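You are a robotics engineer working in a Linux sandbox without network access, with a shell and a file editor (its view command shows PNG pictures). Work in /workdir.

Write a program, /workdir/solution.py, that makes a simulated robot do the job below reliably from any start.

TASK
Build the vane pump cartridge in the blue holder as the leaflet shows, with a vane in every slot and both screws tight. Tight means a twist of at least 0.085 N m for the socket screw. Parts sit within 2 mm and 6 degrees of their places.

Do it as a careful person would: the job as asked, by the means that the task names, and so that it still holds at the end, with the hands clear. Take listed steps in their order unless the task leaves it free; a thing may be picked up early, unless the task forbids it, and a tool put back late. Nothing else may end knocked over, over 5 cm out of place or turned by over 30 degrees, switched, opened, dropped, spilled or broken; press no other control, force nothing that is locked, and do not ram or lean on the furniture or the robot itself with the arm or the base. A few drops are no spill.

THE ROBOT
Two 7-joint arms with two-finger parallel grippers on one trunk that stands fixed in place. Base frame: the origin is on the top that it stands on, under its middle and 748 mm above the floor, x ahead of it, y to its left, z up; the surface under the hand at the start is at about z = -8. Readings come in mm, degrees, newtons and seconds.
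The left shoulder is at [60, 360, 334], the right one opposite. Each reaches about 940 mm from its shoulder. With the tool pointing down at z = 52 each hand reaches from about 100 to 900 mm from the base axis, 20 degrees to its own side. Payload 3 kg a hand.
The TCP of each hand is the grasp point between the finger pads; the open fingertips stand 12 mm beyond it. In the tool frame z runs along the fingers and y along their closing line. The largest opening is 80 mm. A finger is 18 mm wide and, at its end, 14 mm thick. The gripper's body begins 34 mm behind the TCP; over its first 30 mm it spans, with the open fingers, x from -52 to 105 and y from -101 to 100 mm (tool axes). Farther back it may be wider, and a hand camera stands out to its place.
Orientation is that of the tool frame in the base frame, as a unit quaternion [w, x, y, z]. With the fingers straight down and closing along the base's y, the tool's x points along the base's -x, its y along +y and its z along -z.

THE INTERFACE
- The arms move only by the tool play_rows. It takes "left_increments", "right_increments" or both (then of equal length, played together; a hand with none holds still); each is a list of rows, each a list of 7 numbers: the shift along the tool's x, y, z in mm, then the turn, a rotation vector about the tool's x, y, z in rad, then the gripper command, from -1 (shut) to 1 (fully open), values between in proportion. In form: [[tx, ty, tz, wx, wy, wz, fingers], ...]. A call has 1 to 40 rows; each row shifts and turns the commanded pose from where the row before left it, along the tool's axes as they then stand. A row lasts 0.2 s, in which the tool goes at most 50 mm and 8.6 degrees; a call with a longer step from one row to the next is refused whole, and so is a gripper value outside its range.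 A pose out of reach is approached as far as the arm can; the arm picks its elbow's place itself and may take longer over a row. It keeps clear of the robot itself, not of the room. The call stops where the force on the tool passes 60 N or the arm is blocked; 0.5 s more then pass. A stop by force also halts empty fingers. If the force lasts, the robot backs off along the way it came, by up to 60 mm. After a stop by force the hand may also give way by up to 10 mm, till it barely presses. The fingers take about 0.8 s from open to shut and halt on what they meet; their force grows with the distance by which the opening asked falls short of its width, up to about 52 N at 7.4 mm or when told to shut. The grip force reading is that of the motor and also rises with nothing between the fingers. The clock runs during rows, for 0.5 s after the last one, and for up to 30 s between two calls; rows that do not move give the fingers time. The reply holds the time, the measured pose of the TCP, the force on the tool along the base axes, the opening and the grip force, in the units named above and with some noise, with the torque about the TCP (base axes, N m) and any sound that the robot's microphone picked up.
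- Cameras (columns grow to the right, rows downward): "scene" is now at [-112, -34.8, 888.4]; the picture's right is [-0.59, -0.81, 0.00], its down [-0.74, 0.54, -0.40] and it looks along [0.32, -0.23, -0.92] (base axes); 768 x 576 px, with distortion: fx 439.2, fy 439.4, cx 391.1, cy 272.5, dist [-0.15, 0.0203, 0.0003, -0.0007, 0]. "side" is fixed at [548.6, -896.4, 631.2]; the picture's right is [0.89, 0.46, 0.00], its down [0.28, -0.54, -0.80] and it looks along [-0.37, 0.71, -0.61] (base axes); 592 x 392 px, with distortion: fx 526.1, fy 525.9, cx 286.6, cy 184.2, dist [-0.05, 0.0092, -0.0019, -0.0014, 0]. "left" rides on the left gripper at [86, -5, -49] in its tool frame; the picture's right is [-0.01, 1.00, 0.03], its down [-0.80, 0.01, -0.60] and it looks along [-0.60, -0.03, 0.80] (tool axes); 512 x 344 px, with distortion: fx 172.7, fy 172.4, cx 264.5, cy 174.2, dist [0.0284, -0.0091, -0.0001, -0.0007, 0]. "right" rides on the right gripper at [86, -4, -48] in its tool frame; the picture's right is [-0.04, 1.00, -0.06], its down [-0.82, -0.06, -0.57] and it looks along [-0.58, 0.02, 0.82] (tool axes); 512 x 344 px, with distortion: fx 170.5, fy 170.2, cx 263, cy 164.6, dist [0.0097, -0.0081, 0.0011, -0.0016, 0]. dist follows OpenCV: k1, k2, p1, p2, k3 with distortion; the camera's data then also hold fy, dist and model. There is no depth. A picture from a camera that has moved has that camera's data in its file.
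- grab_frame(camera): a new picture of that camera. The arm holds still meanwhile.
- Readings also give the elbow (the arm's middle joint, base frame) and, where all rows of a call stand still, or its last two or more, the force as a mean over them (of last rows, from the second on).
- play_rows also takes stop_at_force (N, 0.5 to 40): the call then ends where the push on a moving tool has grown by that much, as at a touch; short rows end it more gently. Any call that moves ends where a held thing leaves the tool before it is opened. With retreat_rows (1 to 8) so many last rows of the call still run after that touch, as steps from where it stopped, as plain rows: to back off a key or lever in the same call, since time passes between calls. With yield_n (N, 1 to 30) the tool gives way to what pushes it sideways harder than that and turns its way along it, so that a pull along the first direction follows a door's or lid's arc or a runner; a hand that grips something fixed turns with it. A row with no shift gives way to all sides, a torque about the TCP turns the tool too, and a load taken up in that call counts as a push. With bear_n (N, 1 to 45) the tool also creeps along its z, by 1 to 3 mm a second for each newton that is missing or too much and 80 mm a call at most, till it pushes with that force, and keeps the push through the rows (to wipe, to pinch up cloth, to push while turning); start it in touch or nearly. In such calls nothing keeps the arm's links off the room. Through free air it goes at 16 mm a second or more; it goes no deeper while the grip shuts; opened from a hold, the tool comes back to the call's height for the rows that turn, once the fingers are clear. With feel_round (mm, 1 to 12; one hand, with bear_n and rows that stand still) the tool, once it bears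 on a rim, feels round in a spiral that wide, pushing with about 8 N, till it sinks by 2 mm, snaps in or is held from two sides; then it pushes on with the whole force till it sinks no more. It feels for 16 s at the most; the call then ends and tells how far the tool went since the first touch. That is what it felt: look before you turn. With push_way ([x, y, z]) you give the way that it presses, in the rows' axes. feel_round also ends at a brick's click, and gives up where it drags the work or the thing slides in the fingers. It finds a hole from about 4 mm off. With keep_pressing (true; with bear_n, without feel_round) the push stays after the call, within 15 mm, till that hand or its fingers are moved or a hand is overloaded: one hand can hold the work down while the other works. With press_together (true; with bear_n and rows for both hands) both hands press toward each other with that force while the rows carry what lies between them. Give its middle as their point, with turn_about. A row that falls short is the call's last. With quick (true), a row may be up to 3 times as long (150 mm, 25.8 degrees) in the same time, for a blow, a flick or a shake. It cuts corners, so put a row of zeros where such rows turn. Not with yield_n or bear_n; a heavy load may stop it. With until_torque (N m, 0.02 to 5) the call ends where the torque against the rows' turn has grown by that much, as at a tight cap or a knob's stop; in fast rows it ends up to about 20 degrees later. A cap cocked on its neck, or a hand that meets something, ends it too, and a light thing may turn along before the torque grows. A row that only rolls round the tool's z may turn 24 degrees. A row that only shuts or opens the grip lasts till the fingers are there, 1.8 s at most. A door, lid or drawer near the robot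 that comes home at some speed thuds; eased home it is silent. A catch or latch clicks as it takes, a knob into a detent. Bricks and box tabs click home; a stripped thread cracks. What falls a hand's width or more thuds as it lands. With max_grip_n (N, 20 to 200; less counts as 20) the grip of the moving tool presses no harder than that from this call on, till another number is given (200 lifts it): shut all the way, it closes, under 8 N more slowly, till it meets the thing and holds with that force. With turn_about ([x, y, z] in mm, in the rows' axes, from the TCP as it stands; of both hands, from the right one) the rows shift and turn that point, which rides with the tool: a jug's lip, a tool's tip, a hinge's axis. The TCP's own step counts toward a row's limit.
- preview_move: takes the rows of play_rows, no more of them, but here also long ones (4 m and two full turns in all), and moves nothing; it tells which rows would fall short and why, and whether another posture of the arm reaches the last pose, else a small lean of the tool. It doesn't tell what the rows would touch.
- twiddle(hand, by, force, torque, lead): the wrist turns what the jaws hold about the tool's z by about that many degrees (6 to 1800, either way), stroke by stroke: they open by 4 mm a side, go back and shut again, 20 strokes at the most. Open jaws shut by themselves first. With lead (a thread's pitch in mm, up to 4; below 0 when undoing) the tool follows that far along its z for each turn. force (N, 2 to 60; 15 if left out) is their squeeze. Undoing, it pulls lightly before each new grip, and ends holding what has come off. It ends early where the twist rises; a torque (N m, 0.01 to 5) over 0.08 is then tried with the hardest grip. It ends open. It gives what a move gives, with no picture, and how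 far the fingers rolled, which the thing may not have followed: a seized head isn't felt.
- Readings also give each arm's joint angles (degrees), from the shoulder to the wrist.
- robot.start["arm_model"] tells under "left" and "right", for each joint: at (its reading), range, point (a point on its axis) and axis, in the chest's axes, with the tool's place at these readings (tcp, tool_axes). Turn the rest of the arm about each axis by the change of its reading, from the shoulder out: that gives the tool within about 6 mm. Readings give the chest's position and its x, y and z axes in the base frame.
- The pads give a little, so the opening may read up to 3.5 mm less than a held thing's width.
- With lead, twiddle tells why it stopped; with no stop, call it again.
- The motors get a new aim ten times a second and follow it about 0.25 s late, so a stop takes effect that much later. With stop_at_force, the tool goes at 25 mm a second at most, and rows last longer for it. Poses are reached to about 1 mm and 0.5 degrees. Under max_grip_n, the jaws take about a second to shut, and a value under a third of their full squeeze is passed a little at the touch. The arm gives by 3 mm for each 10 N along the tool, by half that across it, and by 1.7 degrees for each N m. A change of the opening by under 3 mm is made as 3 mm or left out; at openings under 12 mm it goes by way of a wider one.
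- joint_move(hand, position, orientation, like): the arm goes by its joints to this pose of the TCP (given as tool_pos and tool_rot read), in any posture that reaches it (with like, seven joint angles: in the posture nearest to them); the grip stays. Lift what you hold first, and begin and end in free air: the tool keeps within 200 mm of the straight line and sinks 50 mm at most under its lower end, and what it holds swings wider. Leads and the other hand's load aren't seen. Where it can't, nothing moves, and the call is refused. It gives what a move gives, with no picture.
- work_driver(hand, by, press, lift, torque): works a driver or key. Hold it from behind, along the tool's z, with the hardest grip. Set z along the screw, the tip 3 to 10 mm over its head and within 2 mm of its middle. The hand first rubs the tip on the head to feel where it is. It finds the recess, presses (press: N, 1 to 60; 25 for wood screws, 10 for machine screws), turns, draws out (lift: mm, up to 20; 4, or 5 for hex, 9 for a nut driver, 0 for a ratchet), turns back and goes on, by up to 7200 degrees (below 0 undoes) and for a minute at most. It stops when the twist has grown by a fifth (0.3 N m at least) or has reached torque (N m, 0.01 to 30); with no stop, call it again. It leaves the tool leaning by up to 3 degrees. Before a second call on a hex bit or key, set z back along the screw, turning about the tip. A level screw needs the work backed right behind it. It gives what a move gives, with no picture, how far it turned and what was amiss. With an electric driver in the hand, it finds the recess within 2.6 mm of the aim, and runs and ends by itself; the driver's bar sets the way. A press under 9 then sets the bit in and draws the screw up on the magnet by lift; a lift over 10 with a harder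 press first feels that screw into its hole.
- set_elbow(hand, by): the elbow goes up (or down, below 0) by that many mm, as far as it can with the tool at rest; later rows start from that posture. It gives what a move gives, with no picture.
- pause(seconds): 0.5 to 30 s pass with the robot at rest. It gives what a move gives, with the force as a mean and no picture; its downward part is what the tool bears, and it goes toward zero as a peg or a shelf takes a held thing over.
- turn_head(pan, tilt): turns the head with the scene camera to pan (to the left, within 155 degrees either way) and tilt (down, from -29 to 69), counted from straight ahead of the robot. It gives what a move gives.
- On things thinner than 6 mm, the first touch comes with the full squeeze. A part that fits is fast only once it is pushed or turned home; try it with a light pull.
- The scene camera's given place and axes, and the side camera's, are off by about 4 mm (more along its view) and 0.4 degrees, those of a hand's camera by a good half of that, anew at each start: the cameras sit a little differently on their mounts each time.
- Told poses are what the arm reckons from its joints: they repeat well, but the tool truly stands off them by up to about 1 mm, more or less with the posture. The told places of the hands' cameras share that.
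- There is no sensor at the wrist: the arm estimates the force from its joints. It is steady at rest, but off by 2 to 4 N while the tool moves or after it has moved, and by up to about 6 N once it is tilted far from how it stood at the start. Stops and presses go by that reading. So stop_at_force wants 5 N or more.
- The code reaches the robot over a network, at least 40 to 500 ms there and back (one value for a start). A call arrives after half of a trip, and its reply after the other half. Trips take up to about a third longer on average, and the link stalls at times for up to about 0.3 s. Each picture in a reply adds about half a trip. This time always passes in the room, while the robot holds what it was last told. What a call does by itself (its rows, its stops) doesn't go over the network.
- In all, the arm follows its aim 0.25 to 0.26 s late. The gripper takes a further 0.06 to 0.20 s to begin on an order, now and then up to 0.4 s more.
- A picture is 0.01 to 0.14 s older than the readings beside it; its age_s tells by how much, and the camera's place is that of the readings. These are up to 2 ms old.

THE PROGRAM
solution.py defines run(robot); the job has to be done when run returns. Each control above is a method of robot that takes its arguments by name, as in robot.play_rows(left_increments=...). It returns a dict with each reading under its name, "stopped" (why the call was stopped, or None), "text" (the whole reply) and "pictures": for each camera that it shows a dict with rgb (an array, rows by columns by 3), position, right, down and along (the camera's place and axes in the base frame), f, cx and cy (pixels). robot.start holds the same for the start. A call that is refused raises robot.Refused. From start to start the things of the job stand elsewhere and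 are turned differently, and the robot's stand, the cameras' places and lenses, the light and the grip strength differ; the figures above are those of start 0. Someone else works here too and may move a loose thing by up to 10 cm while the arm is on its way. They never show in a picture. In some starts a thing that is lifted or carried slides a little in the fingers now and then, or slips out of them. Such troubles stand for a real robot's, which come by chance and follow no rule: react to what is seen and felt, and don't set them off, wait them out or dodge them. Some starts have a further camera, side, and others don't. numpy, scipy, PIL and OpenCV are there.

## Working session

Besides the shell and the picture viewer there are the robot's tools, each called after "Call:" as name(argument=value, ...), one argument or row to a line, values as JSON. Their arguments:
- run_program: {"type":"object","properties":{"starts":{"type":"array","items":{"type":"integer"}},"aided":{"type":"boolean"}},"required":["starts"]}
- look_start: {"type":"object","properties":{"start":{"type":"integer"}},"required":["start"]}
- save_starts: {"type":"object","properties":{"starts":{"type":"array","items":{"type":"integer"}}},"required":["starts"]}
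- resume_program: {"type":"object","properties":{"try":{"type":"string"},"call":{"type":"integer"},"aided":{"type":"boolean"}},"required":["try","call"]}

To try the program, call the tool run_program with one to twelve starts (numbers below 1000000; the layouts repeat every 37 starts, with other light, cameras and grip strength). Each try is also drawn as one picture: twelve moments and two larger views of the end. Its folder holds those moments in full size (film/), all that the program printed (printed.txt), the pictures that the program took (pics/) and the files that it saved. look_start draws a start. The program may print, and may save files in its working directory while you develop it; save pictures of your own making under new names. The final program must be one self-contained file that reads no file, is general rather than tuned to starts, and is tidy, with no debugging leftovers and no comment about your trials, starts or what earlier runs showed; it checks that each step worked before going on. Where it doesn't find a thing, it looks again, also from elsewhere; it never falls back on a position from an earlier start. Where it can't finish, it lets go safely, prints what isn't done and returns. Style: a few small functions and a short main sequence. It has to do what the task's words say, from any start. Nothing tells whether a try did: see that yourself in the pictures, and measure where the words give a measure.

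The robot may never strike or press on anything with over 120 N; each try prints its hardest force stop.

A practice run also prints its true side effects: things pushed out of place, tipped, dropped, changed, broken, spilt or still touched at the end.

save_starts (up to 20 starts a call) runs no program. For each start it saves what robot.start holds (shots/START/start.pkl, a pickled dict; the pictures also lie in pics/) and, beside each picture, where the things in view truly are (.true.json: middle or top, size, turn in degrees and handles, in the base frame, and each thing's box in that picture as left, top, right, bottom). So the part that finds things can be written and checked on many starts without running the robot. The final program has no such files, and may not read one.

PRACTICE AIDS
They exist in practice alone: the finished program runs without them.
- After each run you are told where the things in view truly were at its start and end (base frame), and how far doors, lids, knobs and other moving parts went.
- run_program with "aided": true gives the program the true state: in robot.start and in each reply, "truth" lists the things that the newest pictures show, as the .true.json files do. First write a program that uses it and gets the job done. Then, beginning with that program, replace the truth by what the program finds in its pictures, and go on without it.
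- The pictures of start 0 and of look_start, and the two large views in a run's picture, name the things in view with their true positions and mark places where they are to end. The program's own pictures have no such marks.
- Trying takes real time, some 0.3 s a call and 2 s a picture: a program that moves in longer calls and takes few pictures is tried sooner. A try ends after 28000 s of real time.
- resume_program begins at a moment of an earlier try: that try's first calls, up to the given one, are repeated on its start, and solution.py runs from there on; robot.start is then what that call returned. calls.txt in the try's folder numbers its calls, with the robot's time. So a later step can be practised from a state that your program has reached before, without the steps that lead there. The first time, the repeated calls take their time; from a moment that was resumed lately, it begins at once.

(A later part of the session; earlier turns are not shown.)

```bash
cd /workdir && cat src/c_bench.py src/d_find.py
```

```text
# ---------------------------------------------------------------- the bench

def patch(width, depth, z, spacing=10):
    """Points all over a level oblong."""
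    return np.array([(x, y, z) for x in np.linspace(-width / 2, width / 2, int(width / spacing) + 2)
                     for y in np.linspace(-depth / 2, depth / 2, int(depth / spacing) + 2)])


def drum(radius, *heights):
    return np.array([(x, y, z) for z in heights for x, y in circle(radius)[::2 if radius < 40 else 4]])


SHAPES = {name: np.vstack(parts) for name, parts in {
    "holder": [patch(124, 96, 12), drum(38, 17), drum(32, 17), drum(5.5, 28, 42, 56), drum(3, 23) + [0, 29.4, 0],
               *[drum(6, 17) + [x, y, 0] for x, y in oblong(104, 76)[:4]]],
    "vane block": [patch(140, 66, 14)], "pin block": [patch(186, 50, 27)],
    "port plate": [drum(30, 0, 14), drum(20, 14)], "pressure plate": [drum(30, 0, 12), drum(12, 26)],
    "cam ring": [drum(30, 0, 24), drum(22, 24)], "rotor": [drum(18.5, 0, 24), drum(9, 24)],
    "vane": [patch(10, 3, z) for z in np.linspace(0, 23.5, 6)], "dowel": [drum(2.5, *np.linspace(0, 46, 10))],
    "screw": [drum(2.2, *range(0, 45, 5)), drum(5, 45, 51)],
    "key": [drum(2.5, *range(0, 66, 5)), *[patch(72, 17, z) for z in (67, 75, 84)]],
}.items()}

# The ways in which a part may come to lie after a fall. stand: the part's own frame in the frame of the fallen one.
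# grip: where it is held so that the other hand can take it from its top.
Fall = namedtuple("Fall", "part stand grip")
FALLS = {"flat vane": Fall("vane", frame(-11.75, 0, 1.5, 90, 0, 90), frame(-10, 0, 12)),
         "vane on edge": Fall("vane", frame(-11.75, 0, 5, 0, 90), frame(-10, 0, 12)),
         "lying dowel": Fall("dowel", frame(-23, 0, 2.5, 90, 0, 90), frame(-10, 0, 12)),
         "lying screw": Fall("screw", frame(-25.5, 0, 3, 90, 0, 87.5), frame(-8, 0, 12)),
         "lying key": Fall("key", frame(-42, 0, 2.5, 90, 0, 86), frame(2, 0, 12)),
         "upturned port plate": Fall("port plate", frame(z=14, roll=180), frame(z=19)),
         "upturned cam ring": Fall("cam ring", frame(z=24, roll=180), frame(z=22)),
         "upturned pressure plate": Fall("pressure plate", frame(z=26, roll=180), frame(z=28))}
SHAPES |= {kind: carry(fall.stand, SHAPES[fall.part]) for kind, fall in FALLS.items()}

MAST = np.vstack([drum(55, 20, 55), patch(190, 70, 95) - [25, 0, 0], patch(190, 70, 110) - [25, 0, 0],
                  *[patch(44, 44, z, 30) - [0.23 * (z - 105), 0, 0] for z in range(110, 500, 25)]])
HAND = np.vstack([patch(18, 60, 0), *[patch(106, 200, z, 30) for z in (40, 90, 140)]])
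ARM_BASE = np.vstack([patch(250, 205, 0, 30) - [22, 0, 0], drum(99, *range(20, 300, 40)), drum(125, 330)])


class Thing:
    """Something on the bench. Its seat is its pose on its parent (a thing or an arm), or on the table.

    A part too slender to stand by itself has a store: the seats of the block that it comes in. A part that is not
    square lies or is held askew, and has to be put aside before it can be put in. A pose is always level; the lean
    tells how a part truly lies in it.
    """

    def __init__(self, kind, seat, store=None):
        self.kind, self.seat, self.store, self.parent = kind, seat, store, store and store.parent
        self.square, self.lean, self.lost_at, self.misses, self.misfits = True, frame(), None, [], 0

    def lose(self):
        """Notes that the part has to be searched for round its last pose."""
        self.seat, self.parent = upright(self.pose), None
        self.lost_at = tuple(self.seat[:2, 3])

    @property
    def held(self):
        return isinstance(self.parent, Arm)

    @property
    def pose(self):
        return self.parent.pose @ self.seat if self.parent else self.seat

    @property
    def lying(self):
        return bool(self.store) and self.kind in FALLS

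    @property
    def shape(self):
        return carry(self.lean, SHAPES[self.kind])

    @property
    def points(self):
        return carry(self.pose, self.shape)


def hand_boxes(opening, other_opening, load=None):
    """Boxes round one half of a hand that moves between two openings, and round its load: lowest, highest x, y, z."""
    near, far = sorted((opening / 2, other_opening / 2))
    boxes = [[-9, near, -12, 9, far + 14, 10], [-11, near, 10, 11, far + 25, 34], [-32, -1, 34, 32, 104, 135],
             [30, -1, 42, 53, 18, 88], [-120, -1, 42, -30, 22, 105], [-48, -1, 135, 48, 48, 265]]
    if load:
        points = carry(load.seat, load.shape)
        boxes.append([*points.min(0), *points.max(0)])
    return np.array(boxes)[:, None]


def clearance(pose, boxes, points):
    """The least gap between the hand and the points."""
    local = carry(inverse(pose), points)
    local[:, 1] = abs(local[:, 1])
    local = local[(local[:, 1] < 135) & (abs(local[:, 0] + 33) < 117) & (local[:, 2] > boxes[..., 2].min() - 30)]
    return np.maximum(boxes[..., :3] - local, local - boxes[..., 3:]).max(-1).min(initial=30)


class Bench:
    """The robot and what it knows of the things before it."""

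    def __init__(self, robot):
        self.robot = robot
        self.left, self.right = Arm(robot, "left"), Arm(robot, "right")
        self.bases = [ARM_BASE + arm.shoulder * [1, 1, 0] for arm in (self.left, self.right)]
        self.things, self.dead_ends = {}, []
        self.leaflet_foot, self.leaflet = None, np.zeros((0, 3))
        self.table, self.scene_error = -5.0, np.zeros(3)
        self.first_view, self.first_poses = None, {}

    def other(self, arm):
        return self.left if arm is self.right else self.right

    def obstacles(self, *without):
        things = [thing.points for thing in self.things.values() if thing not in without and not thing.lost_at]
        return np.vstack([self.leaflet, MAST, *self.bases, *things])

    def bar(self, arm, pose):
        self.dead_ends.append(((arm, arm.flipped), pose))

    def barred(self, arm, flipped, pose):
        """Whether the arm has failed to get to this very pose, or thrice to get its wrist there."""
        ends = [end for posture, end in self.dead_ends if posture == (arm, flipped)
                and distance(pose @ WRIST, end @ WRIST) < 25]
        return len(ends) > 2 or any(length((pose - end)[:3, :3]) < 0.5 for end in ends)

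    def strain(self, arm, flipped, poses, boxes, points):
        """How near the limits of reach and the obstacles these poses lie; infinite if beyond."""
        slack = min(arm.slack(pose, flipped) for pose in poses)
        if slack < -12 or any(self.barred(arm, flipped, pose) for pose in poses):
            return np.inf
        gap = min(clearance(pose, boxes, points) for pose in poses)
        return 6 * np.exp(-slack / 20) + 6 * np.exp(-gap / 4) if gap > 0 else np.inf

    def routes(self, arm, goal):
        """Paths to the goal that keep off the obstacles: over them if it can be, else by ever better detours."""
        points = np.vstack([self.obstacles(arm.load), carry(self.other(arm).pose, HAND)])
        boxes = hand_boxes(arm.width, arm.width if arm.load else arm.opening, arm.load)

        def gap(pose):
            return min(clearance(pose, boxes, points), arm.slack(pose, arm.flipped) + 25)

        start, end = (arm.bearing(pose, arm.flipped) for pose in (arm.pose, goal))
        first, last, chance = gap(arm.pose), gap(goal), np.random.default_rng(0)
        best, least = None, np.inf
        for trial in range(600):
            corners = np.array([start, start, (start + end) / 2, end, end])
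            corners[1:4, 2] = max(start[2], end[2]) + 20 * (trial % 8)
            if trial >= 8:
                corners = corners if least == np.inf or trial % 4 == 0 else best.copy()
                corners[1:4] += chance.normal(size=(3, 6)) * [12, 50, 35, 25, 8, 0] * (chance.random((3, 6)) < 0.35)
                corners[:, 2] = np.maximum(corners[:, 2], min(start[2], end[2]))
            path = arm.path(corners) + [goal]
            steps = np.arange(len(path))
            wanted = np.minimum(np.minimum(first + steps, last + steps[::-1] - 1) - 2, 18 - trial / 42)
            lack = np.maximum(wanted - [gap(pose) for pose in path], 0).sum()
            if lack + len(path) < least:
                best, least = corners, lack + len(path)
            if not lack:
                least = np.inf
                yield path

    def route(self, arm, goal, *beyond):
        """A path to the goal from which the arm can go on through further poses, if there is one."""
        return next((path for path in islice(self.routes(arm, goal), 12) if arm.reaches([*path, *beyond])), None)

    def travel(self, arm, goal, *beyond):
        """Goes round the obstacles to a pose in free air, or notes a dead end."""
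        path = self.route(arm, goal, *beyond)
        if not path:
            self.bar(arm, [goal, *beyond][-1])
            raise OutOfReach(f"the {arm.name} hand finds no way to {goal[:3, 3].round()}")
        if not arm.move(*path) or distance(goal, arm.pose) > 15:
            raise Missing(f"the {arm.name} hand was stopped on its way to {goal[:3, 3].round()}")
        shoulder, twist = np.sin(np.radians(arm.joints[1:3]))
        if abs(shoulder * twist) > 0.25 and not arm.flipped:
            arm.note(self.robot.set_elbow(hand=arm.name, by=200))
        arm.settle(goal, 4)

    def set_wrist(self, arm, flipped):
        if arm.flipped != flipped:
            self.travel(arm, arm.flip_poses()[0])
            arm.flip()

    def put_away(self, arm):
        if not arm.parked:
            self.set_wrist(arm, False)
            self.travel(arm, arm.ready)
            if arm.twisted():
                arm.unwind()
            arm.park()

    def engage(self, arm, flipped):
        """Makes this arm, in this posture, the one at work."""
        self.put_away(self.other(arm))
        if arm.parked:
            arm.unpark()
        self.set_wrist(arm, flipped)

    def postures(self):
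        """Each arm and posture, with the cost of changing to it."""
        return [(arm, flipped, 0.8 * arm.parked + 0.8 * (arm.flipped != flipped) + 6 * flipped)
                for arm, flipped in ((self.left, False), (self.right, False), (self.right, True))]

    def look_at(self, arm, above):
        """Takes a picture from near a pose, with the camera as nearly over the TCP's place as there is room."""
        boxes = hand_boxes(arm.width, arm.width if arm.load else arm.opening, arm.load)
        points = self.obstacles(arm.load)
        ahead = upright(above)[:3, 0]
        shift = min((0, 12, 24, 35, 46),
                    key=lambda x: self.strain(arm, arm.flipped, [frame(*x * ahead) @ above], boxes, points) - x / 12)
        self.travel(arm, frame(*shift * ahead) @ above)
        return arm.look()


# ---------------------------------------------------------------- finding things

SURE = {"holder": 0.33, "vane block": 0.52, "pin block": 0.52, "port plate": 0.52, "pressure plate": 0.52,
        "cam ring": 0.42, "rotor": 0.42}  # the score from which a thing counts as found in an overview


def overviews(bench):
    """Pictures of the table from ever more places: first by the head, then by the right hand."""
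    for arm in (bench.left, bench.right):
        bench.put_away(arm)
    for pan in (0, -35, 35):
        bench.robot.turn_head(pan=pan, tilt=69)
        view = View(bench.robot.grab_frame(camera="scene")["pictures"]["scene"])
        view.camera[:3, 3] += bench.scene_error
        view.links = bench.left.links() + bench.right.links()
        bench.first_view = bench.first_view or view
        yield view
    if len(bench.leaflet):
        bench.engage(bench.right, False)
        for azimuth, roll in ((-90, 35), (-20, 35), (58, -20), (62, 65)):
            bench.travel(bench.right, bench.right.at(azimuth, 350, 340, roll))
            yield bench.right.look()


def survey(bench, names, thorough=False):
    """Finds roughly where the named things stand on the table. Looks on till it is sure of them all."""
    things, scores = bench.things, dict.fromkeys(names, 0.0)

    def allowed(grid):
        x, y, _ = np.moveaxis(carry(inverse(bench.leaflet_foot), grid), -1, 0)
        free = (y < 0) | (abs(x) > 210 + y / 4)
        if name.endswith("block"):
            free &= length(grid - things["holder"].pose[:3, 3], axis=-1) < 420
        for other in ON_TABLE:
            if other != name and scores.get(other, 1) > SURE[other] and not things[other].lost_at:
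                outside = abs(carry(inverse(things[other].pose), grid)) > abs(SHAPES[other]).max(0) + 5
                free &= outside[..., :2].any(-1)
        return free

    for view in overviews(bench):
        if not len(bench.leaflet):
            bench.leaflet_foot, bench.leaflet = find_leaflet(view, bench.table)
        for name in names * bool(len(bench.leaflet)):
            score, pose = sweep([view], name, frame(250, -60, bench.table), 460, 2, allowed=allowed)
            if score > scores[name] and (scores[name] < SURE[name] or thorough):
                scores[name] = score
                things.setdefault(name, Thing(name, pose)).seat = right_way_round([view], name, pose)
        print('survey', {name[:5]: (round(float(scores[name]), 2), *numbers(things[name].seat)[[0, 1, 3]].astype(int).tolist()) for name in names if name in things})  # DEV
        if all(scores[name] > SURE[name] for name in names) and not thorough:
            return
    if not all(scores.values()):
        raise Trouble("the things on the table were not found")


def stock(things):
    """Adds the parts that stand in the two blocks."""
    vanes = Target(things["vane block"], turns([frame(x, y, 5, 90) for x, y in VANE_SEATS], 180), (34, 9, 0))
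    pins = Target(things["pin block"], turns([frame(x, 0, 5, 90) for x in PIN_SEATS.values()], 30), (40, 22, 0))
    for i, seat in enumerate(vanes.seats[::2]):
        things[f"vane {i + 1}"] = Thing("vane", seat, vanes)
    for name, seat in zip(PIN_SEATS, pins.seats[::12]):
        things[name] = Thing(name.split()[0], seat, pins)


def find_everything(bench):
    bench.right.park()
    bench.left.park()
    if bench.right.twisted():
        bench.engage(bench.right, False)
    survey(bench, ON_TABLE)
    stock(bench.things)
    for arm in (bench.left, bench.right):
        calibrate(bench, arm)
    bench.first_poses = {name: (thing.kind, thing.pose) for name, thing in bench.things.items()}


def locate(view, name, guess, half=25, free=(0, 1, 3)):
    """Finds a thing closely, near a guess."""
    score, pose = sweep([view], name, guess, half, 1.0, 14 if name.endswith("block") else 180)
    pose, support = fit([view], EDGES[name], pose, free, (5, 3, 2, 1.5))
    print(' locate', name, round(score, 2), round(support, 2), 'moved', numbers(inverse(guess) @ pose)[:4])  # DEV
    if support < 0.4:
        raise Missing(f"the {name} is not where it was")
    return pose if name.endswith("block") else right_way_round([view], name, pose)


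def refresh(view, thing):
    """Corrects the pose of a thing that is known closely. Gives its support."""
    pose, support = fit([view], EDGES[thing.kind], thing.pose, reaches=(4, 2, 1.5))
    print(' mark', thing.kind, round(support, 2), numbers(inverse(thing.pose) @ pose)[[0, 1, 3]])  # DEV
    if support > 0.35:
        thing.seat = inverse(thing.parent.pose) @ pose if thing.parent else pose
    return support


def which_plate(view, pose):
    """Tells the two plates apart by the height of the bore's rim."""
    flat, hubbed = (match_edges(view, view.camera, outline(circle(7), DARK, z), pose, 1.5)[3].mean() for z in (13, 25))
    print(' bore', round(flat, 2), round(hubbed, 2))  # DEV
    return "port plate" if flat > hubbed else "pressure plate"


def calibrate(bench, arm):
    """Finds how a hand's camera truly sits, and the table's height, from pictures of the pads and the holder."""
    holder, points = bench.things["holder"], bench.obstacles()
    centre = holder.pose[:3, 3].copy()
    choices = [(flipped, [frame(*centre, yaw) @ frame(x, 0, z) for x, z in ((45, 160), (20, 86), (65, 86))])
               for yaw in range(0, 360, 15) for flipped in {False, arm is bench.right}]
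    flipped, poses = min(choices, key=lambda choice: 3 * choice[0] + bench.strain(arm, *choice, hand_boxes(0, 80), points))
    bench.engage(arm, flipped)
    views = []
    for pose, arm.opening in zip(poses, (0, 40, 80)):
        bench.travel(arm, pose)
        arm.set_fingers(arm.opening)
        views.append(arm.look())
    guess = sweep(views[:1], "holder", holder.pose, 35, 2.5, 14)[1]

    def sights(values):
        return [(view, view.camera @ frame(*values[4:]), *sight) for view in views for sight in
                ((EDGES["holder"], guess @ frame(*values[:4])), (pad_edges(view.width), view.hand @ PAD_FACE))]

    values, support = adjust(sights, [0.01] * 7 + [2] * 3, (14, 10, 6, 3, 1.5))
    arm.correction, views[2].camera = frame(*values[4:]), views[2].camera @ frame(*values[4:])
    holder.seat = right_way_round(views[2:], "holder", guess @ frame(*values[:4]))
    print('calib', arm.name, flipped, numbers(holder.seat)[:4], values[4:], round(support, 2))  # DEV
    if support < 0.4:
        raise Trouble(f"the {arm.name} camera does not see the holder clearly")
    shift = holder.seat[:3, 3] - centre
    bench.table = holder.seat[2, 3]
    bench.scene_error += shift
    bench.leaflet += shift
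    for thing in bench.things.values():
        if not thing.parent and thing is not holder:
            thing.seat = frame(*shift) @ thing.seat


# ---------------------------------------------------------------- finding a fallen part

Find = namedtuple("Find", "rating kind parent seat")


def look_round(bench, centre, height):
    """Pictures of a place from up to four sides. Corrects the poses of the known things in them."""
    def room(pose):
        eye = pose @ arm.mount
        return min([110] + [distance(eye, other @ arm.mount) for other in chosen]) - 0.7 * length(eye[:2, 3] - centre)

    points, boxes = bench.obstacles(), hand_boxes(80, 80)
    stands = [frame(*centre, bench.table, yaw) @ frame(x, y, height + z) for yaw in range(0, 360, 30)
              for x, y, z in ((30, 0, 0), (5, 0, 0), (5, 0, 60), (-50, 0, 0), (10, 70, 0), (10, -70, 0))]
    choices = [(arm, flipped, change, [pose for pose in stands if bench.strain(arm, flipped, [pose], boxes, points) < 3])
               for arm, flipped, change in bench.postures()]
    arm, flipped, _, stands = max(choices, key=lambda choice: len(choice[3]) - 8 * choice[2])
    bench.engage(arm, flipped)
    arm.opening, chosen, views = 80, [], []
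    for _ in stands[:4]:
        chosen.append(max(stands, key=room))
    for pose in sorted(chosen, key=lambda pose: arm.bearing(pose, flipped)[3]):
        with suppress(OutOfReach):
            bench.travel(arm, pose)
            views.append(arm.look())
    for thing in bench.things.values():
        if views and not thing.parent and not thing.lost_at and length(thing.seat[:2, 3] - centre) < 280:
            score, pose = sweep(views, thing.kind, thing.seat, 25, 1.5, 180 if thing.kind in HANDLING else 14)
            if score > 0.35:
                thing.seat = fit(views, EDGES[thing.kind], pose)[0]
    return views


def blank_known(bench, views, level, rise):
    """Blanks out the robot, the leaflet and whatever else is known to rise so far above a level."""
    tops = [thing.points[thing.points[:, 2] > level + rise] for thing in bench.things.values() if not thing.lost_at]
    tops += [points[points[:, 2] < top] for points in (MAST, *bench.bases) for top in (58, 120)]
    bodies = [np.vstack([top, top * [1, 1, 0] + [0, 0, level]]) for top in tops]
    bodies.append(bench.leaflet[bench.leaflet[:, 2] < 110])
    finger = np.array([corner for box in hand_boxes(80, 80)[:2] for corner in product(*box.reshape(2, 3).T)])
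    for view in views:
        view.blank_out([*bodies, carry(view.hand, finger), carry(view.hand, finger * [1, -1, 1])])


def spot(bench, views, kinds, centre, half):
    """The likely places of a fallen part, on the table and on top of other things, the best first."""
    def allowed(grid):
        fresh = np.all([length(grid[..., :2] - hit[:2, 3], axis=-1) > 20 for hit in hits], axis=0)
        return fresh & (level == bench.table or tops.query(grid[..., :2], distance_upper_bound=21)[0] < 20)

    points, finds = bench.obstacles(), []
    for level in bench.table + np.array([0, 13, 27, 51, 62] if len(views) > 1 else []):
        tops = spatial.KDTree(points[abs(points[:, 2] - level) < 5.5, :2])
        for kind in kinds:
            blank_known(bench, views, level, 6 if "vane" in kind else np.median(EDGES[kind][:, 5]) + 2)
            hits = []
            for _ in range(2):
                score, pose = sweep(views, kind, frame(*centre, level), half, 1.25, allowed=allowed)
                if score < 0.15:
                    break
                hits.append(pose)
                pose = fit(views, EDGES[kind], pose, range(5 if kind.startswith("lying") else 6), (6, 4, 2, 1.5))[0]
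                rating = score + evidence(views, EDGES[kind], pose) - 1.2 * (1 - pose[2, 2])
                finds.append(Find(rating, kind, None, right_way_round(views, kind, pose)))
    finds.sort(key=lambda find: -find.rating)
    print(' spot', *[(round(float(f.rating), 2), f.kind, *(numbers(f.seat) - [0, 0, bench.table, 0, 0, 0]).round().astype(int).tolist()) for f in finds[:3]])  # DEV
    return finds


def news(bench):
    """Compares the table with how it looked at first. Gives a function that tells how new it looks at points."""
    first, view = bench.first_view, next(overviews(bench))
    bodies = view.links + first.links
    for name, (kind, pose) in bench.first_poses.items():
        thing = bench.things[name]
        if thing.lost_at or distance(pose, thing.pose) > 10:
            bodies += [carry(pose, SHAPES[kind]), thing.points][:1 if thing.lost_at else 2]
    view.blank_out(bodies)
    far = carry(view.camera, 1e6 * np.c_[oblong(0.8, 0.8)[:4], np.ones(4)])
    head_turn = cv2.getPerspectiveTransform(*np.float32([first.project(far), view.project(far)]))
    before = cv2.warpPerspective(first.layers[0], head_turn, view.mask.shape[::-1])
    change = ndimage.gaussian_filter(np.log((view.layers[0] + 0.15) / (before + 0.15)), 1)
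    specks = abs(change - ndimage.median_filter(change, 17)) * ndimage.minimum_filter(view.mask, 3)
    return lambda points: sample(ndimage.maximum_filter(specks, 3), view.project(points))


def leads(bench, thing, kinds, newness):
    """Where a fallen part may lie: where the table looks new, then what a hand's camera sees in a wider round."""
    grid = np.moveaxis(np.mgrid[-500:500:2, -500:500:2, :1], 0, -1)[:, :, 0] + [*thing.lost_at, bench.table + 4]
    scores = ndimage.gaussian_filter(newness(grid), 1) / (1 + length(grid[..., :2] - thing.lost_at, axis=-1) / 150)
    peaks = (scores == ndimage.maximum_filter(scores, 25)) & (newness(grid) > 0.12)
    print(' leads', *[(*place[:2].astype(int).tolist(), round(float(newness(place[None])[0]), 2)) for place in grid[peaks][np.argsort(-scores[peaks])[:5]]])  # DEV
    yield from grid[peaks][np.argsort(-scores[peaks])[:4], :2]
    for centre in np.vstack([[0, 0], polar(200, np.arange(0, 360, 60))]) + thing.lost_at:
        hints = spot(bench, look_round(bench, centre, 115), kinds, centre, 180)
        yield from (hint.seat[:2, 3] for hint in hints[:3] if hint.rating > 0.7)


def search(bench, thing):
    """Looks closely at one likely place of a fallen part after the other. Gives the best find."""
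    def trust(find):
        pose = seat_pose(find, find.seat)
        new = np.percentile(newness(carry(pose, SHAPES[find.kind])), 70)
        return find.rating + min(0.8, 2 * new) - 0.25 * sum(distance(pose, miss) < 25 for miss in thing.misses)

    part = FALLS[thing.kind].part if thing.kind in FALLS else thing.kind
    kinds = [kind for kind in EDGES if kind == part or kind in FALLS and FALLS[kind].part == part]
    finds = [Find(1.2 - length(seat_pose(thing.store, seat)[:2, 3] - thing.lost_at) / 80, part, thing.store.parent, seat)
             for seat in (free_seats(bench, thing, thing.store) if thing.store else [])]
    newness, checked = news(bench), []
    for place in leads(bench, thing, kinds, newness):
        if all(length(place - other) > 20 for other in checked):
            checked.append(place)
            finds += spot(bench, look_round(bench, place, 85), kinds, place, 15 + abs(EDGES[kinds[-1]][:, 0]).max())
            if max(map(trust, finds), default=0) > max(1.05, 1.35 - 0.05 * len(checked)):
                break
    if max(map(trust, finds), default=0) < 0.8:
        raise Trouble(f"the {part} has fallen and is not found")
    print(' trust', round(max(map(trust, finds)), 2))  # DEV
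    return max(finds, key=trust)


def find_fallen(bench, thing):
    """Finds where and how a fallen part lies. It is no longer lost if it stands on the table or in a seat."""
    _, thing.kind, thing.parent, found = search(bench, thing)
    level = found[2, 2] > np.cos(np.radians(9))
    heights = carry(found, SHAPES[thing.kind])[:, 2]
    foot = heights.mean() - SHAPES[thing.kind][:, 2].mean() if level else heights.min()
    on_table = not thing.parent and foot < bench.table + 4
    middle = carry(found, [0, 0, SHAPES[thing.kind][:, 2].max() / 2])
    thing.seat = frame(*middle[:2], bench.table if on_table else foot, numbers(found)[3])
    thing.lean = frame() if level else inverse(thing.seat) @ found
    thing.square = level and (thing.kind in FALLS or on_table or bool(thing.parent))
    if thing.square and thing.kind not in FALLS:
        thing.lost_at = None
    fallen(bench, thing)  # DEV
```

```bash
cd /workdir && sed -n 1,330p src/e_job.py
```

```text
# ---------------------------------------------------------------- moving parts

# How a part is held. height: the TCP over its foot; turn: the step between the hand's possible turns on it.
Handling = namedtuple("Handling", "height turn")
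HANDLING = {"port plate": Handling(19, 15), "dowel": Handling(42, 15), "rotor": Handling(20, 15),
            "cam ring": Handling(18, 15), "vane": Handling(25, 180), "pressure plate": Handling(15, 15),
            "screw": Handling(48, 15), "key": Handling(76, 180)}
PRESS_FIT = "dowel", "port plate"

# Where a part goes: one of the seats on a parent. Heights over the seat: where it is clear of everything, where it
# meets a rim (any number of these), and where it is let go. An arm that is unfit must not bring it there.
Target = namedtuple("Target", "parent seats heights unfit", defaults=[()])
Move = namedtuple("Move", "cost arm flipped grip seat", defaults=[None] * 4)


def turns(seats, step):
    return [seat @ frame(yaw=yaw) for seat in seats for yaw in range(0, 360, step)]


def seat_pose(target, seat):
    return target.parent.pose @ seat if target.parent else seat


def over_seat(target, seat, grip, stage=0):
    """The pose of a hand that holds a part at one of the heights over a seat."""
    return raised(seat_pose(target, seat) @ grip, target.heights[stage])


def free_seats(bench, thing, target):
    taken = [other.seat for other in bench.things.values()
             if thing.store and other.store and other is not thing and other.parent is target.parent]
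    return [seat for seat in target.seats if all(distance(seat, other) > 3 for other in taken)]


def between_pads(shape, grip):
    """The points of a part that lie between the pads, in the hand's frame."""
    points = carry(inverse(grip), shape)
    return points[(abs(points[:, 0]) < 11) & (points[:, 2] > -15)]


def grip_width(shape, grip):
    return np.ptp(between_pads(shape, grip)[:, 1])


def square_grips(kind):
    """The grips by which a part is put in or, if it has fallen over, handed over."""
    if kind in HANDLING:
        return turns([frame(z=HANDLING[kind].height)], HANDLING[kind].turn)
    return [turn @ FALLS[kind].grip for turn in turns([frame()], 15 if "upturned" in kind else PERIODS[kind])]


def leaning_grips(thing):
    """Grips on a round part that close across the way it tilts."""
    height = square_grips(thing.kind)[0][2, 3] + (thing.shape[:, 2].max() - SHAPES[thing.kind][:, 2].max()) / 2
    return [turn @ frame(np.clip(pitch / 3.5, -7, 7), 0, height + abs(pitch) / 25, 0, pitch)
            for turn in turns([frame()], 15) if abs(turn[:, 1] @ thing.lean[:, 2]) < 0.2
            for pitch in (-25, -16, -8, 0, 15, 30, 42, 50)]


def low_grips(thing):
    """Grips on a lying part, across it or along it, ever more askew, off its middle and leaning."""
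    shape, chance = thing.shape, np.random.default_rng(0)
    for trial in range(1500):
        skew, along, pitch = chance.uniform(-1, 1, 3) * min(1, trial // 4 / 60)
        turn = frame(yaw=90 * trial + 20 * skew)
        span = carry(inverse(turn), shape)[:, 0]
        spot = turn @ frame((min(span) + max(span) + along * (np.ptp(span) + 12)) / 2)
        _, y, z = between_pads(shape, spot).T
        grip = spot @ frame(0, (min(y) + max(y)) / 2, min(z) + 6 * pitch ** 2, 0, 40 * pitch * abs(pitch)) @ frame(z=12)
        x, y, z = between_pads(shape, grip).T
        caught = y[(abs(x) < 5.5) & (z > -10.4)]
        if len(caught) and np.ptp(y) < min(66, np.ptp(caught) + 2.5):
            yield grip


def any_grips(thing):
    """The grips that do for putting a part aside."""
    return list(low_grips(thing)) if thing.lying else square_grips(thing.kind) if thing.store else leaning_grips(thing)


def awkwardness(thing, grip):
    """The cost of a grip that leans, lies off the part's middle or closes askew on a lying part."""
    lean, skew = abs(1 - grip[2, 2]), 1 - abs(grip[:, 1] @ thing.lean[:, :2]).max()
    return length(grip[:2, 3] - thing.shape.mean(0)[:2]) / 6 + (30 * lean ** 0.5 + 15 * skew if thing.lying else 4 * lean)


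def approach(thing, pose, grip):
    """Where the hand stands over a part, and where it grasps it."""
    return [pose @ grip @ frame(z=thing.shape[:, 2].max() + 32 - grip[2, 3]), pose @ grip]


def cheapest(moves):
    return min(moves, key=lambda move: move.cost, default=Move(np.inf))


class Planner:
    """Weighs the ways to pick up a thing and to put it down. A way that is barred costs infinitely much."""

    def __init__(self, bench, thing, *ignored):
        self.bench, self.thing, self.points, self.known = bench, thing, bench.obstacles(thing, *ignored), {}

    def cost(self, move, poses):
        """The cost of standing at these poses, the lowest last, and of looking at the work from over it."""
        width = round(grip_width(self.thing.shape, move.grip))
        key = move.arm, move.flipped, width, (poses[-1].round(2) + 0.0).tobytes()
            floor = poses[-1][2, 3] - 9.5 if self.thing.lying else -np.inf  # the fingers may touch what it lies on
            room = hand_boxes(width, width + ROOM), self.points[self.points[:, 2] > floor]
            self.known[key] = self.bench.strain(move.arm, move.flipped, poses, *room)
            if self.known[key] < np.inf:
                self.known[key] += min(3, self.bench.strain(move.arm, move.flipped, [poses[0] @ frame(46)], *room))

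    def put_down(self, move, target):
        """Completes a move with the free seat that is reached most easily."""
        def cost(seat):
            return move.cost + self.cost(move, [over_seat(target, seat, move.grip, stage) for stage in (0, -1)])

        return cheapest(move._replace(seat=seat, cost=cost(seat)) for seat in free_seats(self.bench, self.thing, target))

    def transfer(self, start, target, grips=None):
        picks = [Move(change + awkwardness(self.thing, grip), arm, flipped, grip)
                 for grip in grips or square_grips(self.thing.kind)
                 for arm, flipped, change in self.bench.postures() if arm not in target.unfit]
        picks = [move._replace(cost=move.cost + self.cost(move, approach(self.thing, start, move.grip)))
                 for move in picks]
        best = Move(np.inf)
        for move in sorted(picks, key=lambda move: move.cost):
            if move.cost < best.cost - 0.5:
                best = cheapest([best, self.put_down(move, target)])
        return best


def free_spots(bench, thing):
    """Places on the table with room round them: near the holder, near the thing, and before either arm."""
    points = bench.obstacles(thing)
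    spots = [frame(x, y, bench.table) for x in range(170, 471, 25) for y in range(-400, 201, 25)]
    rooms = [min(60, *length(points[:, :2] - spot[:2, 3], axis=1) - np.clip(points[:, 2] - bench.table, 0, 70))
             for spot in spots]
    best = {i for near in (bench.things["holder"].pose, thing.pose, frame(300, 50), frame(260, -330))
            for i in np.argsort([0.1 * distance(spot, near) - room for spot, room in zip(spots, rooms)])[:2]}
    return Target(None, turns([spots[i] for i in best], 45), (25, 0))


def stopovers(bench, thing, target):
    """The places to put a thing aside from which it is brought to the target most easily."""
    planner = Planner(bench, thing)
    store = thing.kind in HANDLING and thing.store or free_spots(bench, thing)
    costs = [planner.transfer(seat_pose(store, seat), target).cost for seat in store.seats]
    return store._replace(seats=[seat for seat, cost in zip(store.seats, costs) if cost <= min(costs) + 4])


def fetch(bench, thing, target, grips=None, lift=True):
    """Picks up a thing, if a hand can bring it to the target. It first looks, till plan and picture agree."""
    for _ in range(25):
        move = Planner(bench, thing).transfer(thing.pose, target, grips)
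        print('plan', thing.kind, round(float(move.cost), 1), move.cost < np.inf and (move.arm.name, move.flipped, numbers(move.grip)[[0, 1, 3, 4]].round().tolist()))  # DEV
        if move.cost == np.inf:
            return False
        bench.engage(move.arm, move.flipped)
        move.arm.opening = grip_width(thing.shape, move.grip) + ROOM
        with suppress(OutOfReach):
            if thing.lost_at or stands_as_known(bench, thing, move):
                above, grasp = approach(thing, thing.pose, move.grip)
                bench.travel(move.arm, above, grasp)
                if not grips or bench.route(move.arm, over_seat(target, move.seat, move.grip)):
                    pick(bench, move.arm, thing, move.grip, lift)
                    return True
                bench.bar(move.arm, grasp)
    raise Missing(f"the {thing.kind} cannot be picked up")


def stands_as_known(bench, thing, move):
    before, root = thing.pose, thing.parent or thing
    view = bench.look_at(move.arm, approach(thing, before, move.grip)[0])
    root.seat = locate(view, root.kind, root.pose)
    if thing.kind == "port plate" != which_plate(view, thing.pose):
        other = bench.things["pressure plate"]
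        thing.seat, other.seat = other.seat, thing.seat
    return distance(before, thing.pose) < 6 and abs(numbers(inverse(before) @ thing.pose)[3]) < 6


def pick(bench, arm, thing, grip, lift):
    """Grasps a part. Beside a lying one, the fingertips first go down till they touch."""
    above, grasp = approach(thing, thing.pose, grip)
    near = above @ frame(z=-14)
    arm.move(near, near, near)
    arm.settle(near, 1.0)
    try:
        if not arm.touch(raised(grasp, -8 * thing.lying), 10) and not thing.lying:
            arm.settle(grasp, 0.8)
        elif (arm.pose - grasp)[2, 3] > (2.5 if thing.store else 5):
            raise Missing(f"the fingers met something on their way to the {thing.kind}")
        elif thing.lying:
            thing.seat = raised(thing.seat, (arm.pose - grasp)[2, 3])
        arm.grasp(thing, grip_width(thing.shape, grip))
    except Missing:
        thing.misses.append(thing.pose)
        if thing.lost_at:
            bench.bar(arm, grasp)
        elif len(thing.misses) > 1:
            thing.lose()
        raise
    print(' held', arm.width, numbers(inverse(grip) @ inverse(thing.seat))[:4])  # DEV
    if lift:
        arm.move(raised(above, 4), step=12)


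def meetings(bench, giver, grips):
    """Pairs of poses at which both hands can hold a part, the lowest first. The grips are in the giver's frame."""
    points, boxes, pitch = bench.obstacles(giver.load), hand_boxes(0, 80), 40 * grips[0][2, 2] - 45
    for z, y, x in product((110, 220, 330), (0, -70, 60, -140), (430, 370)):
        give = frame(x, y, bench.table + z - 1.6 * pitch, 90 * giver.side, pitch)
        get = max((give @ grip for grip in grips), key=lambda pose: 2 * pose[0, 0] + pose[2, 0])
        if all(clearance(pose @ frame(z=back), boxes, points) > 25 for pose in (give, get) for back in (0, 90)):
            yield give, get


def hand_over(bench, thing):
    """Rights a part that has fallen over: the other hand takes it from its top, with the fingers crosswise."""
    giver, taker, fall = thing.parent, bench.other(thing.parent), FALLS[thing.kind]
    part = thing.seat @ fall.stand
    if part[0, 2] < -0.5:
        part = thing.seat @ frame(yaw=180) @ fall.stand
    grips = [part @ grip @ frame(z=1.5) for grip in square_grips(fall.part)]
    for give, get in meetings(bench, giver, sorted(grips, key=lambda grip: abs(grip[1, 1]))[:2]):
        print(' meet', numbers(give).round(), numbers(get).round())  # DEV
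        with suppress(OutOfReach):
            bench.travel(giver, give)
            taker.parked = False
            bench.travel(taker, get @ frame(z=90), get)
            break
    else:
        raise Trouble("the hands find no place to meet")
    get, thing.square = giver.pose @ inverse(give) @ get, False
    width = grip_width(SHAPES[fall.part], square_grips(fall.part)[0])
    taker.opening = width + ROOM
    taker.move(*[get @ frame(z=30)] * 3, step=15)
    taker.settle(get @ frame(z=30), 0.8)
    try:
        if taker.touch(get, 10):
            raise Trouble(f"the {taker.name} hand met something as it reached for the {fall.part}")
        taker.settle(get, 0.5)
        taker.grasp(thing, width)
        thing.kind, thing.seat, thing.square = fall.part, upright(inverse(taker.pose) @ giver.pose @ part), True
        print(' taken', taker.width, numbers(inverse(taker.pose) @ giver.pose @ part))  # DEV
        thing.seat[1, 3] = 0
        giver.release()
        giver.move(giver.pose @ frame(z=50), step=12)
    finally:
        taker.move(taker.pose @ frame(z=60), step=12)
    bench.put_away(giver)


def lower(arm, home, heights):
    """Lowers the load past each rim, feeling for the way in where it catches. Tells whether it got past them all."""
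    def height():
        return (arm.pose - home)[2, 3]

    arm.touch(raised(home, heights[1] + 2))
    for rim, floor in zip(heights[1:-1], [*np.add(heights[2:-1], 4), heights[-1]]):
        arm.settle(raised(home, max(rim + 2, height())), 0.3, -arm.load.seat[2, 3])
        for force, radius in ((8, 3), (14, 5)):
            if arm.touch(raised(home, floor - 2) if radius == 3 else raised(arm.pose, floor - 4 - height()), force) and height() > rim - 1.5:
                arm.press(10, feel_round=radius)
            print(' down', rim, numbers(inverse(home) @ arm.pose)[:4])  # DEV
            if height() < floor + 1.5:
                break
        if height() > max(rim - 3, floor + 1.5):
            return False
    return height() < heights[-1] + 8


def best_seat(bench, thing, target):
    """The seat for a thing that is held, if its hand gets to one."""
    move = Planner(bench, thing).put_down(Move(0, thing.parent, thing.parent.flipped, inverse(thing.seat)), target)
    return move.seat if move.cost < np.inf else None


def mid_air(bench, thing, target):
    """Where a part that has fallen over goes first. The other hand has to be able to bring it on from there."""
    part = Thing(FALLS[thing.kind].part, thing.seat, thing.store)
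    planner, grip = Planner(bench, part, thing), square_grips(part.kind)[0]
    unfit = [bench.other(arm) for arm in (bench.left, bench.right) if thing.store
             and all(planner.put_down(Move(0, arm, False, grip), goal).cost > 30 for goal in (target, thing.store))]
    return Target(None, turns([frame(300, -100, 300)], 45), (0,), unfit)


def take(bench, thing, target):
    """Gets a part upright into a hand that can bring it to the target, if need be by way of a stopover."""
    for _ in range(6):
        if thing.lost_at:
            find_fallen(bench, thing)
        goal = mid_air(bench, thing, target) if thing.kind in FALLS else target
        if thing.square and (best_seat(bench, thing, goal) is not None if thing.held else fetch(bench, thing, goal)):
            if goal is target:
                return thing.parent
            hand_over(bench, thing)
        else:
            put_aside(bench, thing, stopovers(bench, thing, goal))
    raise Trouble(f"no hand gets a good hold of the {thing.kind}")


def put_aside(bench, thing, target):
    if not thing.held and not fetch(bench, thing, target, any_grips(thing)):
        raise Missing(f"no hand can take the {thing.kind}")
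    thing.square = False
    place(bench, thing, target)


def place(bench, thing, target):
    """Puts a part that is held into its place, and sees that it is there. On the bare table it may tip or roll."""
    arm, grip = thing.parent, inverse(thing.seat)
    bench.engage(arm, arm.flipped)
    seat = best_seat(bench, thing, target)
    if seat is None:
        raise Trouble(f"the {thing.kind} cannot be put down")
    if target.parent:
        aim(bench, bench.look_at(arm, over_seat(target, seat, grip)), target.parent)
        in_hand(bench, thing)  # DEV
    home, over = seat_pose(target, seat) @ grip, over_seat(target, seat, grip)
    bench.travel(arm, over, over_seat(target, seat, grip, -1))
    try:
        if not insert(arm, home, target):
            if thing.kind == "port plate" and abs((arm.pose - home)[2, 3] - target.heights[2]) < 3:
                target.parent.seat = target.parent.seat @ frame(yaw=180)  # it rests on the pin: the notch is opposite
            arm.move(over, step=12)
            thing.misfits += 1
```

```bash
cd /workdir && sed -n 331,600p src/e_job.py
```

```text
            thing.square = thing.misfits % 2 > 0
            raise Trouble(f"the {thing.kind} does not go into its place")
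    except Slipped:
        if (arm.pose - home)[2, 3] > target.heights[1] + 3:
            raise
        arm.release()
    thing.parent, thing.seat, thing.square, thing.lost_at = target.parent, seat, True, None
    arm.move(over if target.parent else arm.pose @ frame(z=40), step=20)
    if not target.parent:
        thing.lose()
    elif not seated(bench, arm, thing):
        thing.lose()
        raise Trouble(f"the {thing.kind} is not in its place")


def insert(arm, home, target):
    """Lowers the load into its seat and lets go. Tells whether it went in; if not, it is still held."""
    thing, seat = arm.load, arm.load.seat
    if not target.parent:
        arm.touch(raised(home, -3))
    elif not lower(arm, home, target.heights):
        return False
    elif (thing.kind, target.parent.kind) == PRESS_FIT and not press_home(arm, home):
        return False
    arm.release()
    if target.parent and target.parent.kind == "rotor":  # a vane has to drop the rest of the way
        with suppress(Missing):
            arm.grasp(thing, grip_width(thing.shape, inverse(seat)))
    return not arm.load


def seated(bench, arm, thing):
    """Checks a round part by sight and a slender one by touch. A vane is out of reach once it has dropped in."""
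    if thing.store:
        return thing.parent.kind == "rotor" or feel_top(arm, thing)
    return refresh(bench.look_at(arm, arm.pose), thing) > 0.4


def aim(bench, view, parent):
    """Corrects the pose of what a part goes into, as the camera of the hand at work sees it."""
    if parent.kind.endswith("block"):
        parent.seat = locate(view, parent.kind, parent.pose)
    else:
        for mark in dict.fromkeys([bench.things["holder"], parent]):
            refresh(view, mark)


def press_home(arm, home):
    for force in (15, 30, 45):
        if (arm.pose - home)[2, 3] > 0.7:
            arm.press(force)
            arm.settle(at_height(home, arm.pose[2, 3]), 0.5)
            print(' press', force, numbers(inverse(home) @ arm.pose)[:4])  # DEV
    return (arm.pose - home)[2, 3] < 8


def feel_top(arm, thing):
    """Feels with the shut fingers whether a part stands in its seat. A dowel that stands proud is pushed on."""
    over, top = arm.pose, at_height(arm.pose, thing.points[:, 2].max() + 12)
    press_fit = (thing.kind, thing.parent.kind) == PRESS_FIT
    arm.set_fingers(0)
    arm.move(raised(top, 18))
    there = arm.touch(raised(top, -6))
    print(' top', (arm.pose - top)[2, 3])  # DEV
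    if press_fit and (arm.pose - top)[2, 3] > 0.8:
        arm.press(45)
    proud = (arm.pose - top)[2, 3]
    arm.move(over)
    if press_fit and proud > 3:
        thing.seat = raised(thing.seat, proud)
        raise Trouble("a dowel does not go all the way in")
    return there and proud > -8


# ---------------------------------------------------------------- the job

def regroup(bench, troubles):
    """Backs off after trouble and, if something was not where it was thought to be, finds out what has moved."""
    for arm in (bench.left, bench.right):
        if not arm.parked and arm.pose[2, 3] < bench.table + 70:
            arm.move(arm.pose @ frame(z=36), step=12)
    misses = sum(isinstance(trouble, Missing) for trouble in troubles)
    searching = any(thing.lost_at for thing in bench.things.values())
    if isinstance(troubles[-1], Missing) and misses > 2 * searching:
        bench.dead_ends.clear()
        survey(bench, [name for name in ON_TABLE[1:] if not bench.things[name].parent and not bench.things[name].lost_at],
               misses > 1 and not searching)


def persist(bench, step, *arguments):
    """Does a step, and after trouble tries again."""
    troubles = []
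    while len(troubles) < 10 and all(list(map(str, troubles)).count(str(last)) < 4 for last in troubles[-1:]):
        try:
            if troubles:
                regroup(bench, troubles)
            return step(bench, *arguments)
        except (Trouble, bench.robot.Refused) as trouble:
            print(f"trouble: {trouble}")
            troubles.append(trouble)
            mark_state(bench, None)  # DEV
    raise Trouble(troubles[-1])


def install(bench, thing, target):
    if thing.parent is not target.parent or all(distance(thing.seat, seat) > 3 for seat in target.seats):
        take(bench, thing, target)
        place(bench, thing, target)
        mark_state(bench, thing)  # DEV


def roomy_place(bench, vanes, target):
    """The nearest place to which the vane block can slide, by its last vane, so that all vanes can be put in."""
    block, handle = vanes[0].parent, vanes[-1]
    planner, body = Planner(bench, handle, block, *vanes), np.array([[[-70, -33, -10, 70, 33, 40]]])
    others = planner.points[planner.points[:, 2] < bench.table + 32]
    least = min(clearance(block.pose, body, others) - 1, 10)
    slides = [(0, 0, 0), *product(range(20, 161, 20), range(0, 360, 20), (0, -25, 25, -50, 50))]
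    best = Move(np.inf, seat=block.pose)
    for way, heading, turn in sorted(slides, key=lambda slide: slide[0] + abs(slide[2])):
        poses = [frame(*polar(share * way, heading)) @ handle.pose @ frame(yaw=share * turn) @ inverse(handle.seat)
                 for share in (0.25, 0.5, 0.75, 1)]
        effort = (way > 0) * 2 + (way + abs(turn)) / 30
        if effort < best.cost - 3 and all(clearance(pose, body, others) > least for pose in poses):
            costs = [planner.transfer(poses[-1] @ vane.seat, target).cost for vane in vanes]
            if max(costs) + effort < best.cost and planner.transfer(handle.pose, slid(handle, poses[-1])).cost < np.inf:
                best = Move(max(costs) + effort, seat=poses[-1])
    print('roomy', numbers(inverse(block.pose) @ best.seat)[:4].round(), round(best.cost))  # DEV
    return best.seat


def slid(vane, goal):
    return Target(Thing("vane block", goal), [vane.seat], (30, 14))


def slide_block(bench, vane, goal):
    """Slides the vane block over the table, by one of its vanes."""
    block, seat = vane.parent, vane.seat
    if distance(block.pose, goal) > 12:
        if not fetch(bench, vane, slid(vane, goal), lift=False):
            raise Missing("no hand can slide the vane block")
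        arm = vane.parent
        ends = [arm.pose, at_height(goal @ seat @ inverse(vane.seat), arm.pose[2, 3])]
        arm.move(*arm.path([arm.bearing(pose, arm.flipped) for pose in ends]), stop_at_force=15)
        block.seat = at_height(upright(vane.pose @ inverse(seat)), bench.table)
        vane.parent, vane.seat = block, seat
        arm.release()
        arm.move(raised(arm.pose, 32), step=12)


def fill_slots(bench):
    """Puts in the vanes. If the arm's base hides some, their block is slid out, and back before the last one."""
    block, slots = bench.things["vane block"], [frame(*polar(14.2, angle), 0, angle) for angle in SLOT_ANGLES]
    target = Target(bench.things["rotor"], turns(slots, 180), (48, 24, 21))
    vanes = [thing for thing in bench.things.values() if thing.parent is block]
    if not vanes: return  # DEV
    handle = min(vanes, key=lambda vane: Planner(bench, vane).transfer(vane.pose, target).cost)
    vanes.sort(key=lambda vane: (vane is handle, -length(vane.pose[:3, 3] - bench.left.shoulder)))
    start, roomy = block.pose, roomy_place(bench, vanes, target)
    persist(bench, slide_block, handle, roomy)
    for vane in vanes:
        if vane is handle and distance(start, roomy) > 12:
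            persist(bench, slide_block, handle, start)
        persist(bench, install, vane, target)


def tighten(bench, screw):
    key, plate = bench.things["key"], bench.things["pressure plate"]
    target = Target(screw, turns([frame(z=51)], 15), (26, 13))
    arm = take(bench, key, target)
    seat = best_seat(bench, key, target)
    aim(bench, bench.look_at(arm, over_seat(target, seat, inverse(key.seat))), plate)
    in_hand(bench, key)  # DEV
    head = screw.pose @ seat @ inverse(key.seat)
    bench.travel(arm, raised(head, 26))
    mark_state(bench, screw)  # DEV
    arm.touch(raised(head, -3), 6)
    start = at_height(head, arm.pose[2, 3] + 7)
    arm.move(start)
    arm.settle(start, 0.5, 76)
    tight = 0
    for _ in range(10):
        reply = arm.note(bench.robot.work_driver(hand=arm.name, by=7200, press=10, lift=5, torque=0.25))
        print(' driven', numbers(inverse(head) @ arm.pose))  # DEV
        arm.move(upright(arm.pose @ frame(z=-76)) @ frame(z=76))
        tight = tight + 1 if "twist" in str(reply["stopped"]) else 0
        if tight > 1 and reply["turned"] < 30 or "recess" in str(reply["stopped"]):
            break
    arm.move(at_height(arm.pose, head[2, 3] + 26), step=6)
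    mark_state(bench, screw)  # DEV
    if tight < 2:
        raise Trouble("a screw is not tight")


def put(bench, names, parent, seats, heights):
    for name in names:
        persist(bench, install, bench.things[name], Target(bench.things[parent], seats, heights))


def tighten_screws(bench):
    for name in SCREWS:
        persist(bench, tighten, bench.things[name])


def clear_hands(bench):
    """Puts down whatever is still held, and lifts both hands away from the work."""
    for thing in [arm.load for arm in (bench.left, bench.right) if arm.load]:
        for target in filter(None, (thing.kind in HANDLING and thing.store, free_spots(bench, thing))):
            with suppress(Trouble, bench.robot.Refused):
                if thing.held:
                    place(bench, thing, target)
    for arm in (bench.left, bench.right):
        with suppress(Trouble):
            persist(bench, Bench.put_away, arm)


DOWELS, SCREWS = ["dowel 1", "dowel 2"], ["screw 2", "screw 1"]
STEPS = [
    ("find the parts", find_everything),
    ("port plate", put, ["port plate"], "holder", [frame(z=12)], (60, 44, 11, 0)),
    ("dowels", put, DOWELS, "port plate", turns([frame(*hole) for hole in DOWEL_HOLES], 15), (62, 14, 12)),
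    ("rotor", put, ["rotor"], "holder", turns([frame(z=26)], 90), (48, 30, 0)),
    ("cam ring", put, ["cam ring"], "port plate", turns([frame(z=14)], 180), (48, 32, 0)),
    ("vanes", fill_slots),
    ("pressure plate", put, ["pressure plate"], "cam ring", turns([frame(z=24)], 180), (24, 8, 0)),
    ("screws", put, SCREWS, "pressure plate", turns([frame(*hole, -33) for hole in SCREW_HOLES], 15), (75, 45, 11)),
    ("tighten the screws", tighten_screws),
    ("put the key back", put, ["key"], "pin block", [frame(PIN_SEATS["key"], 0, 5, 90)], (40, 22, 0)),
]


def run(robot):
    bench = Bench(robot)
    for done, (_, step, *arguments) in enumerate(STEPS):
        if skip(bench, done): continue  # DEV
        try:
            step(bench, *arguments)
        except (Trouble, robot.Refused) as trouble:
            print(f"stopped, as {trouble}; not done: {', '.join(name for name, *_ in STEPS[done:])}")
            break
    clear_hands(bench)
```

```bash
cd /workdir; cat dev/o.sh dev/sum.sh; dev/o.sh 044_start12 100 1200 'trouble|FALLEN|HARD|GIVEUP|EXC|taken|meet|TRUE|HEARD|trust' 150
```

```text
#!/bin/bash
# o.sh RUN fromline toline [regex] [width]
grep -n -E "${4:-.}" /workdir/runs/$1/out.txt | awk -F: -v a=$2 -v b=$3 '$1>=a && $1<=b' | sed -E "s/ +/ /g;s/([0-9]\.[0-9][0-9])[0-9]+/\1/g;s/\. / /g;s/\.\]/]/g;s/\[ /[/g;s/[',]//g" | cut -c1-${5:-130}
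#!/bin/bash
for d in /workdir/runs/$1*; do echo "== ${d##*/} $(tail -1 $d/out.txt)"; grep -E "${2:-trouble|EXC|HARD|FALLEN|HEARD|not done|roomy \[[^]]*[1-9]}" $d/out.txt | sed -E 's/ +/ /g;s/([0-9]\.[0-9])[0-9]+/\1/g;s/trouble: //' | cut -c1-${3:-160} | uniq -c | sed -E 's/^ *1 //;s/^ *([0-9]+) /\1x /' | head -${4:-14}; done
100:FALLEN flat vane 497 [341 -10 0 50] sq err [-1 -1 0] 90
103: meet [430 -70 177 -90 -45 -0] [430 -95 187 -0 -0 45]
104: taken 1.8 [0.2 -0.3 -26.4 0.1 0.1 -0.1]
109: TRUE 531 [-0.7 -0.5] -0.1 180
113:trouble: the vane slipped out of the fingers
116: trust 2.41
117:FALLEN flat vane 563 [385 -192 0 -46] sq err [-0 -1 0] 90
120: meet [430 -70 177 90 -45 0] [430 -45 187 0 -0 -45]
121: taken 1.8 [-0.3 0.1 -26.9 179.9 -0 0 ]
126: TRUE 606 [-0.3 -0.5] -0.1 0
130:trouble: the vane slipped out of the fingers
133: trust 2.21
134:FALLEN flat vane 643 [421 -252 13 -93] sq err [-0 -0 1] 90
140: trust 2.38
141:FALLEN flat vane 673 [296 26 0 0] sq err [-1 -1 0] 90
144: meet [430 -70 177 -90 -45 0] [430 -95 187 -0 -0 45]
145: taken 1.8 [0.1 -0.3 -26.9 0 0.2 -0.4]
150: TRUE 705 [0.8 -0.5] -0.1 180
155:trouble: the pressure plate slipped out of the fingers
161: trust 1.59
162:FALLEN pressure plate 786 [136 -159 0 85] sq err [0 -0 -0] 0
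171: TRUE 812 [0.6 -0.1] -0.1 0
175:trouble: the screw slipped out of the fingers
178: trust 2.36
179:FALLEN lying screw 842 [412 -188 0 93] sq err [-0 -1 -1] 87
185: trust 2.28
186:FALLEN lying screw 872 [294 25 0 179] sq err [1 -1 -1] 87
189: meet [370 0 174 -90 -43 0] [370 -28 191 -0 -0 44]
190: taken 8.5 [-0.1 0.1 -49.8 -0.2 0.1 -0.1]
196: TRUE 907 [1.6 -0.8] 5.9 0
200: #918 HEARD thud thud thud
201:trouble: the key slipped out of the fingers
214: trust 0.95
215:FALLEN lying key 1066 [468 -260 8 46] [14 0] err [5 3 11] 135
222: trust 1.37
223:FALLEN lying key 1122 [350 -1 0 137] sq err [-8 5 23] 135
226: meet [430 -70 173 90 -42 0] [430 -42 192 -0 -0 -44]
227:trouble: the fingers closed to 0.0 mm on the lying key
231: trust 2.11
232:FALLEN lying key 1170 [354 -10 0 135] sq err [-0 -1 -3] 85
235: meet [430 -70 173 90 -42 0] [430 -42 192 -0 0 -44]
236: taken 15.5 [0.4 0.4 -78 179.9 -0.1 -0.1]
243: TRUE 1220 [-0.7 -1.8] -0.1 0
```

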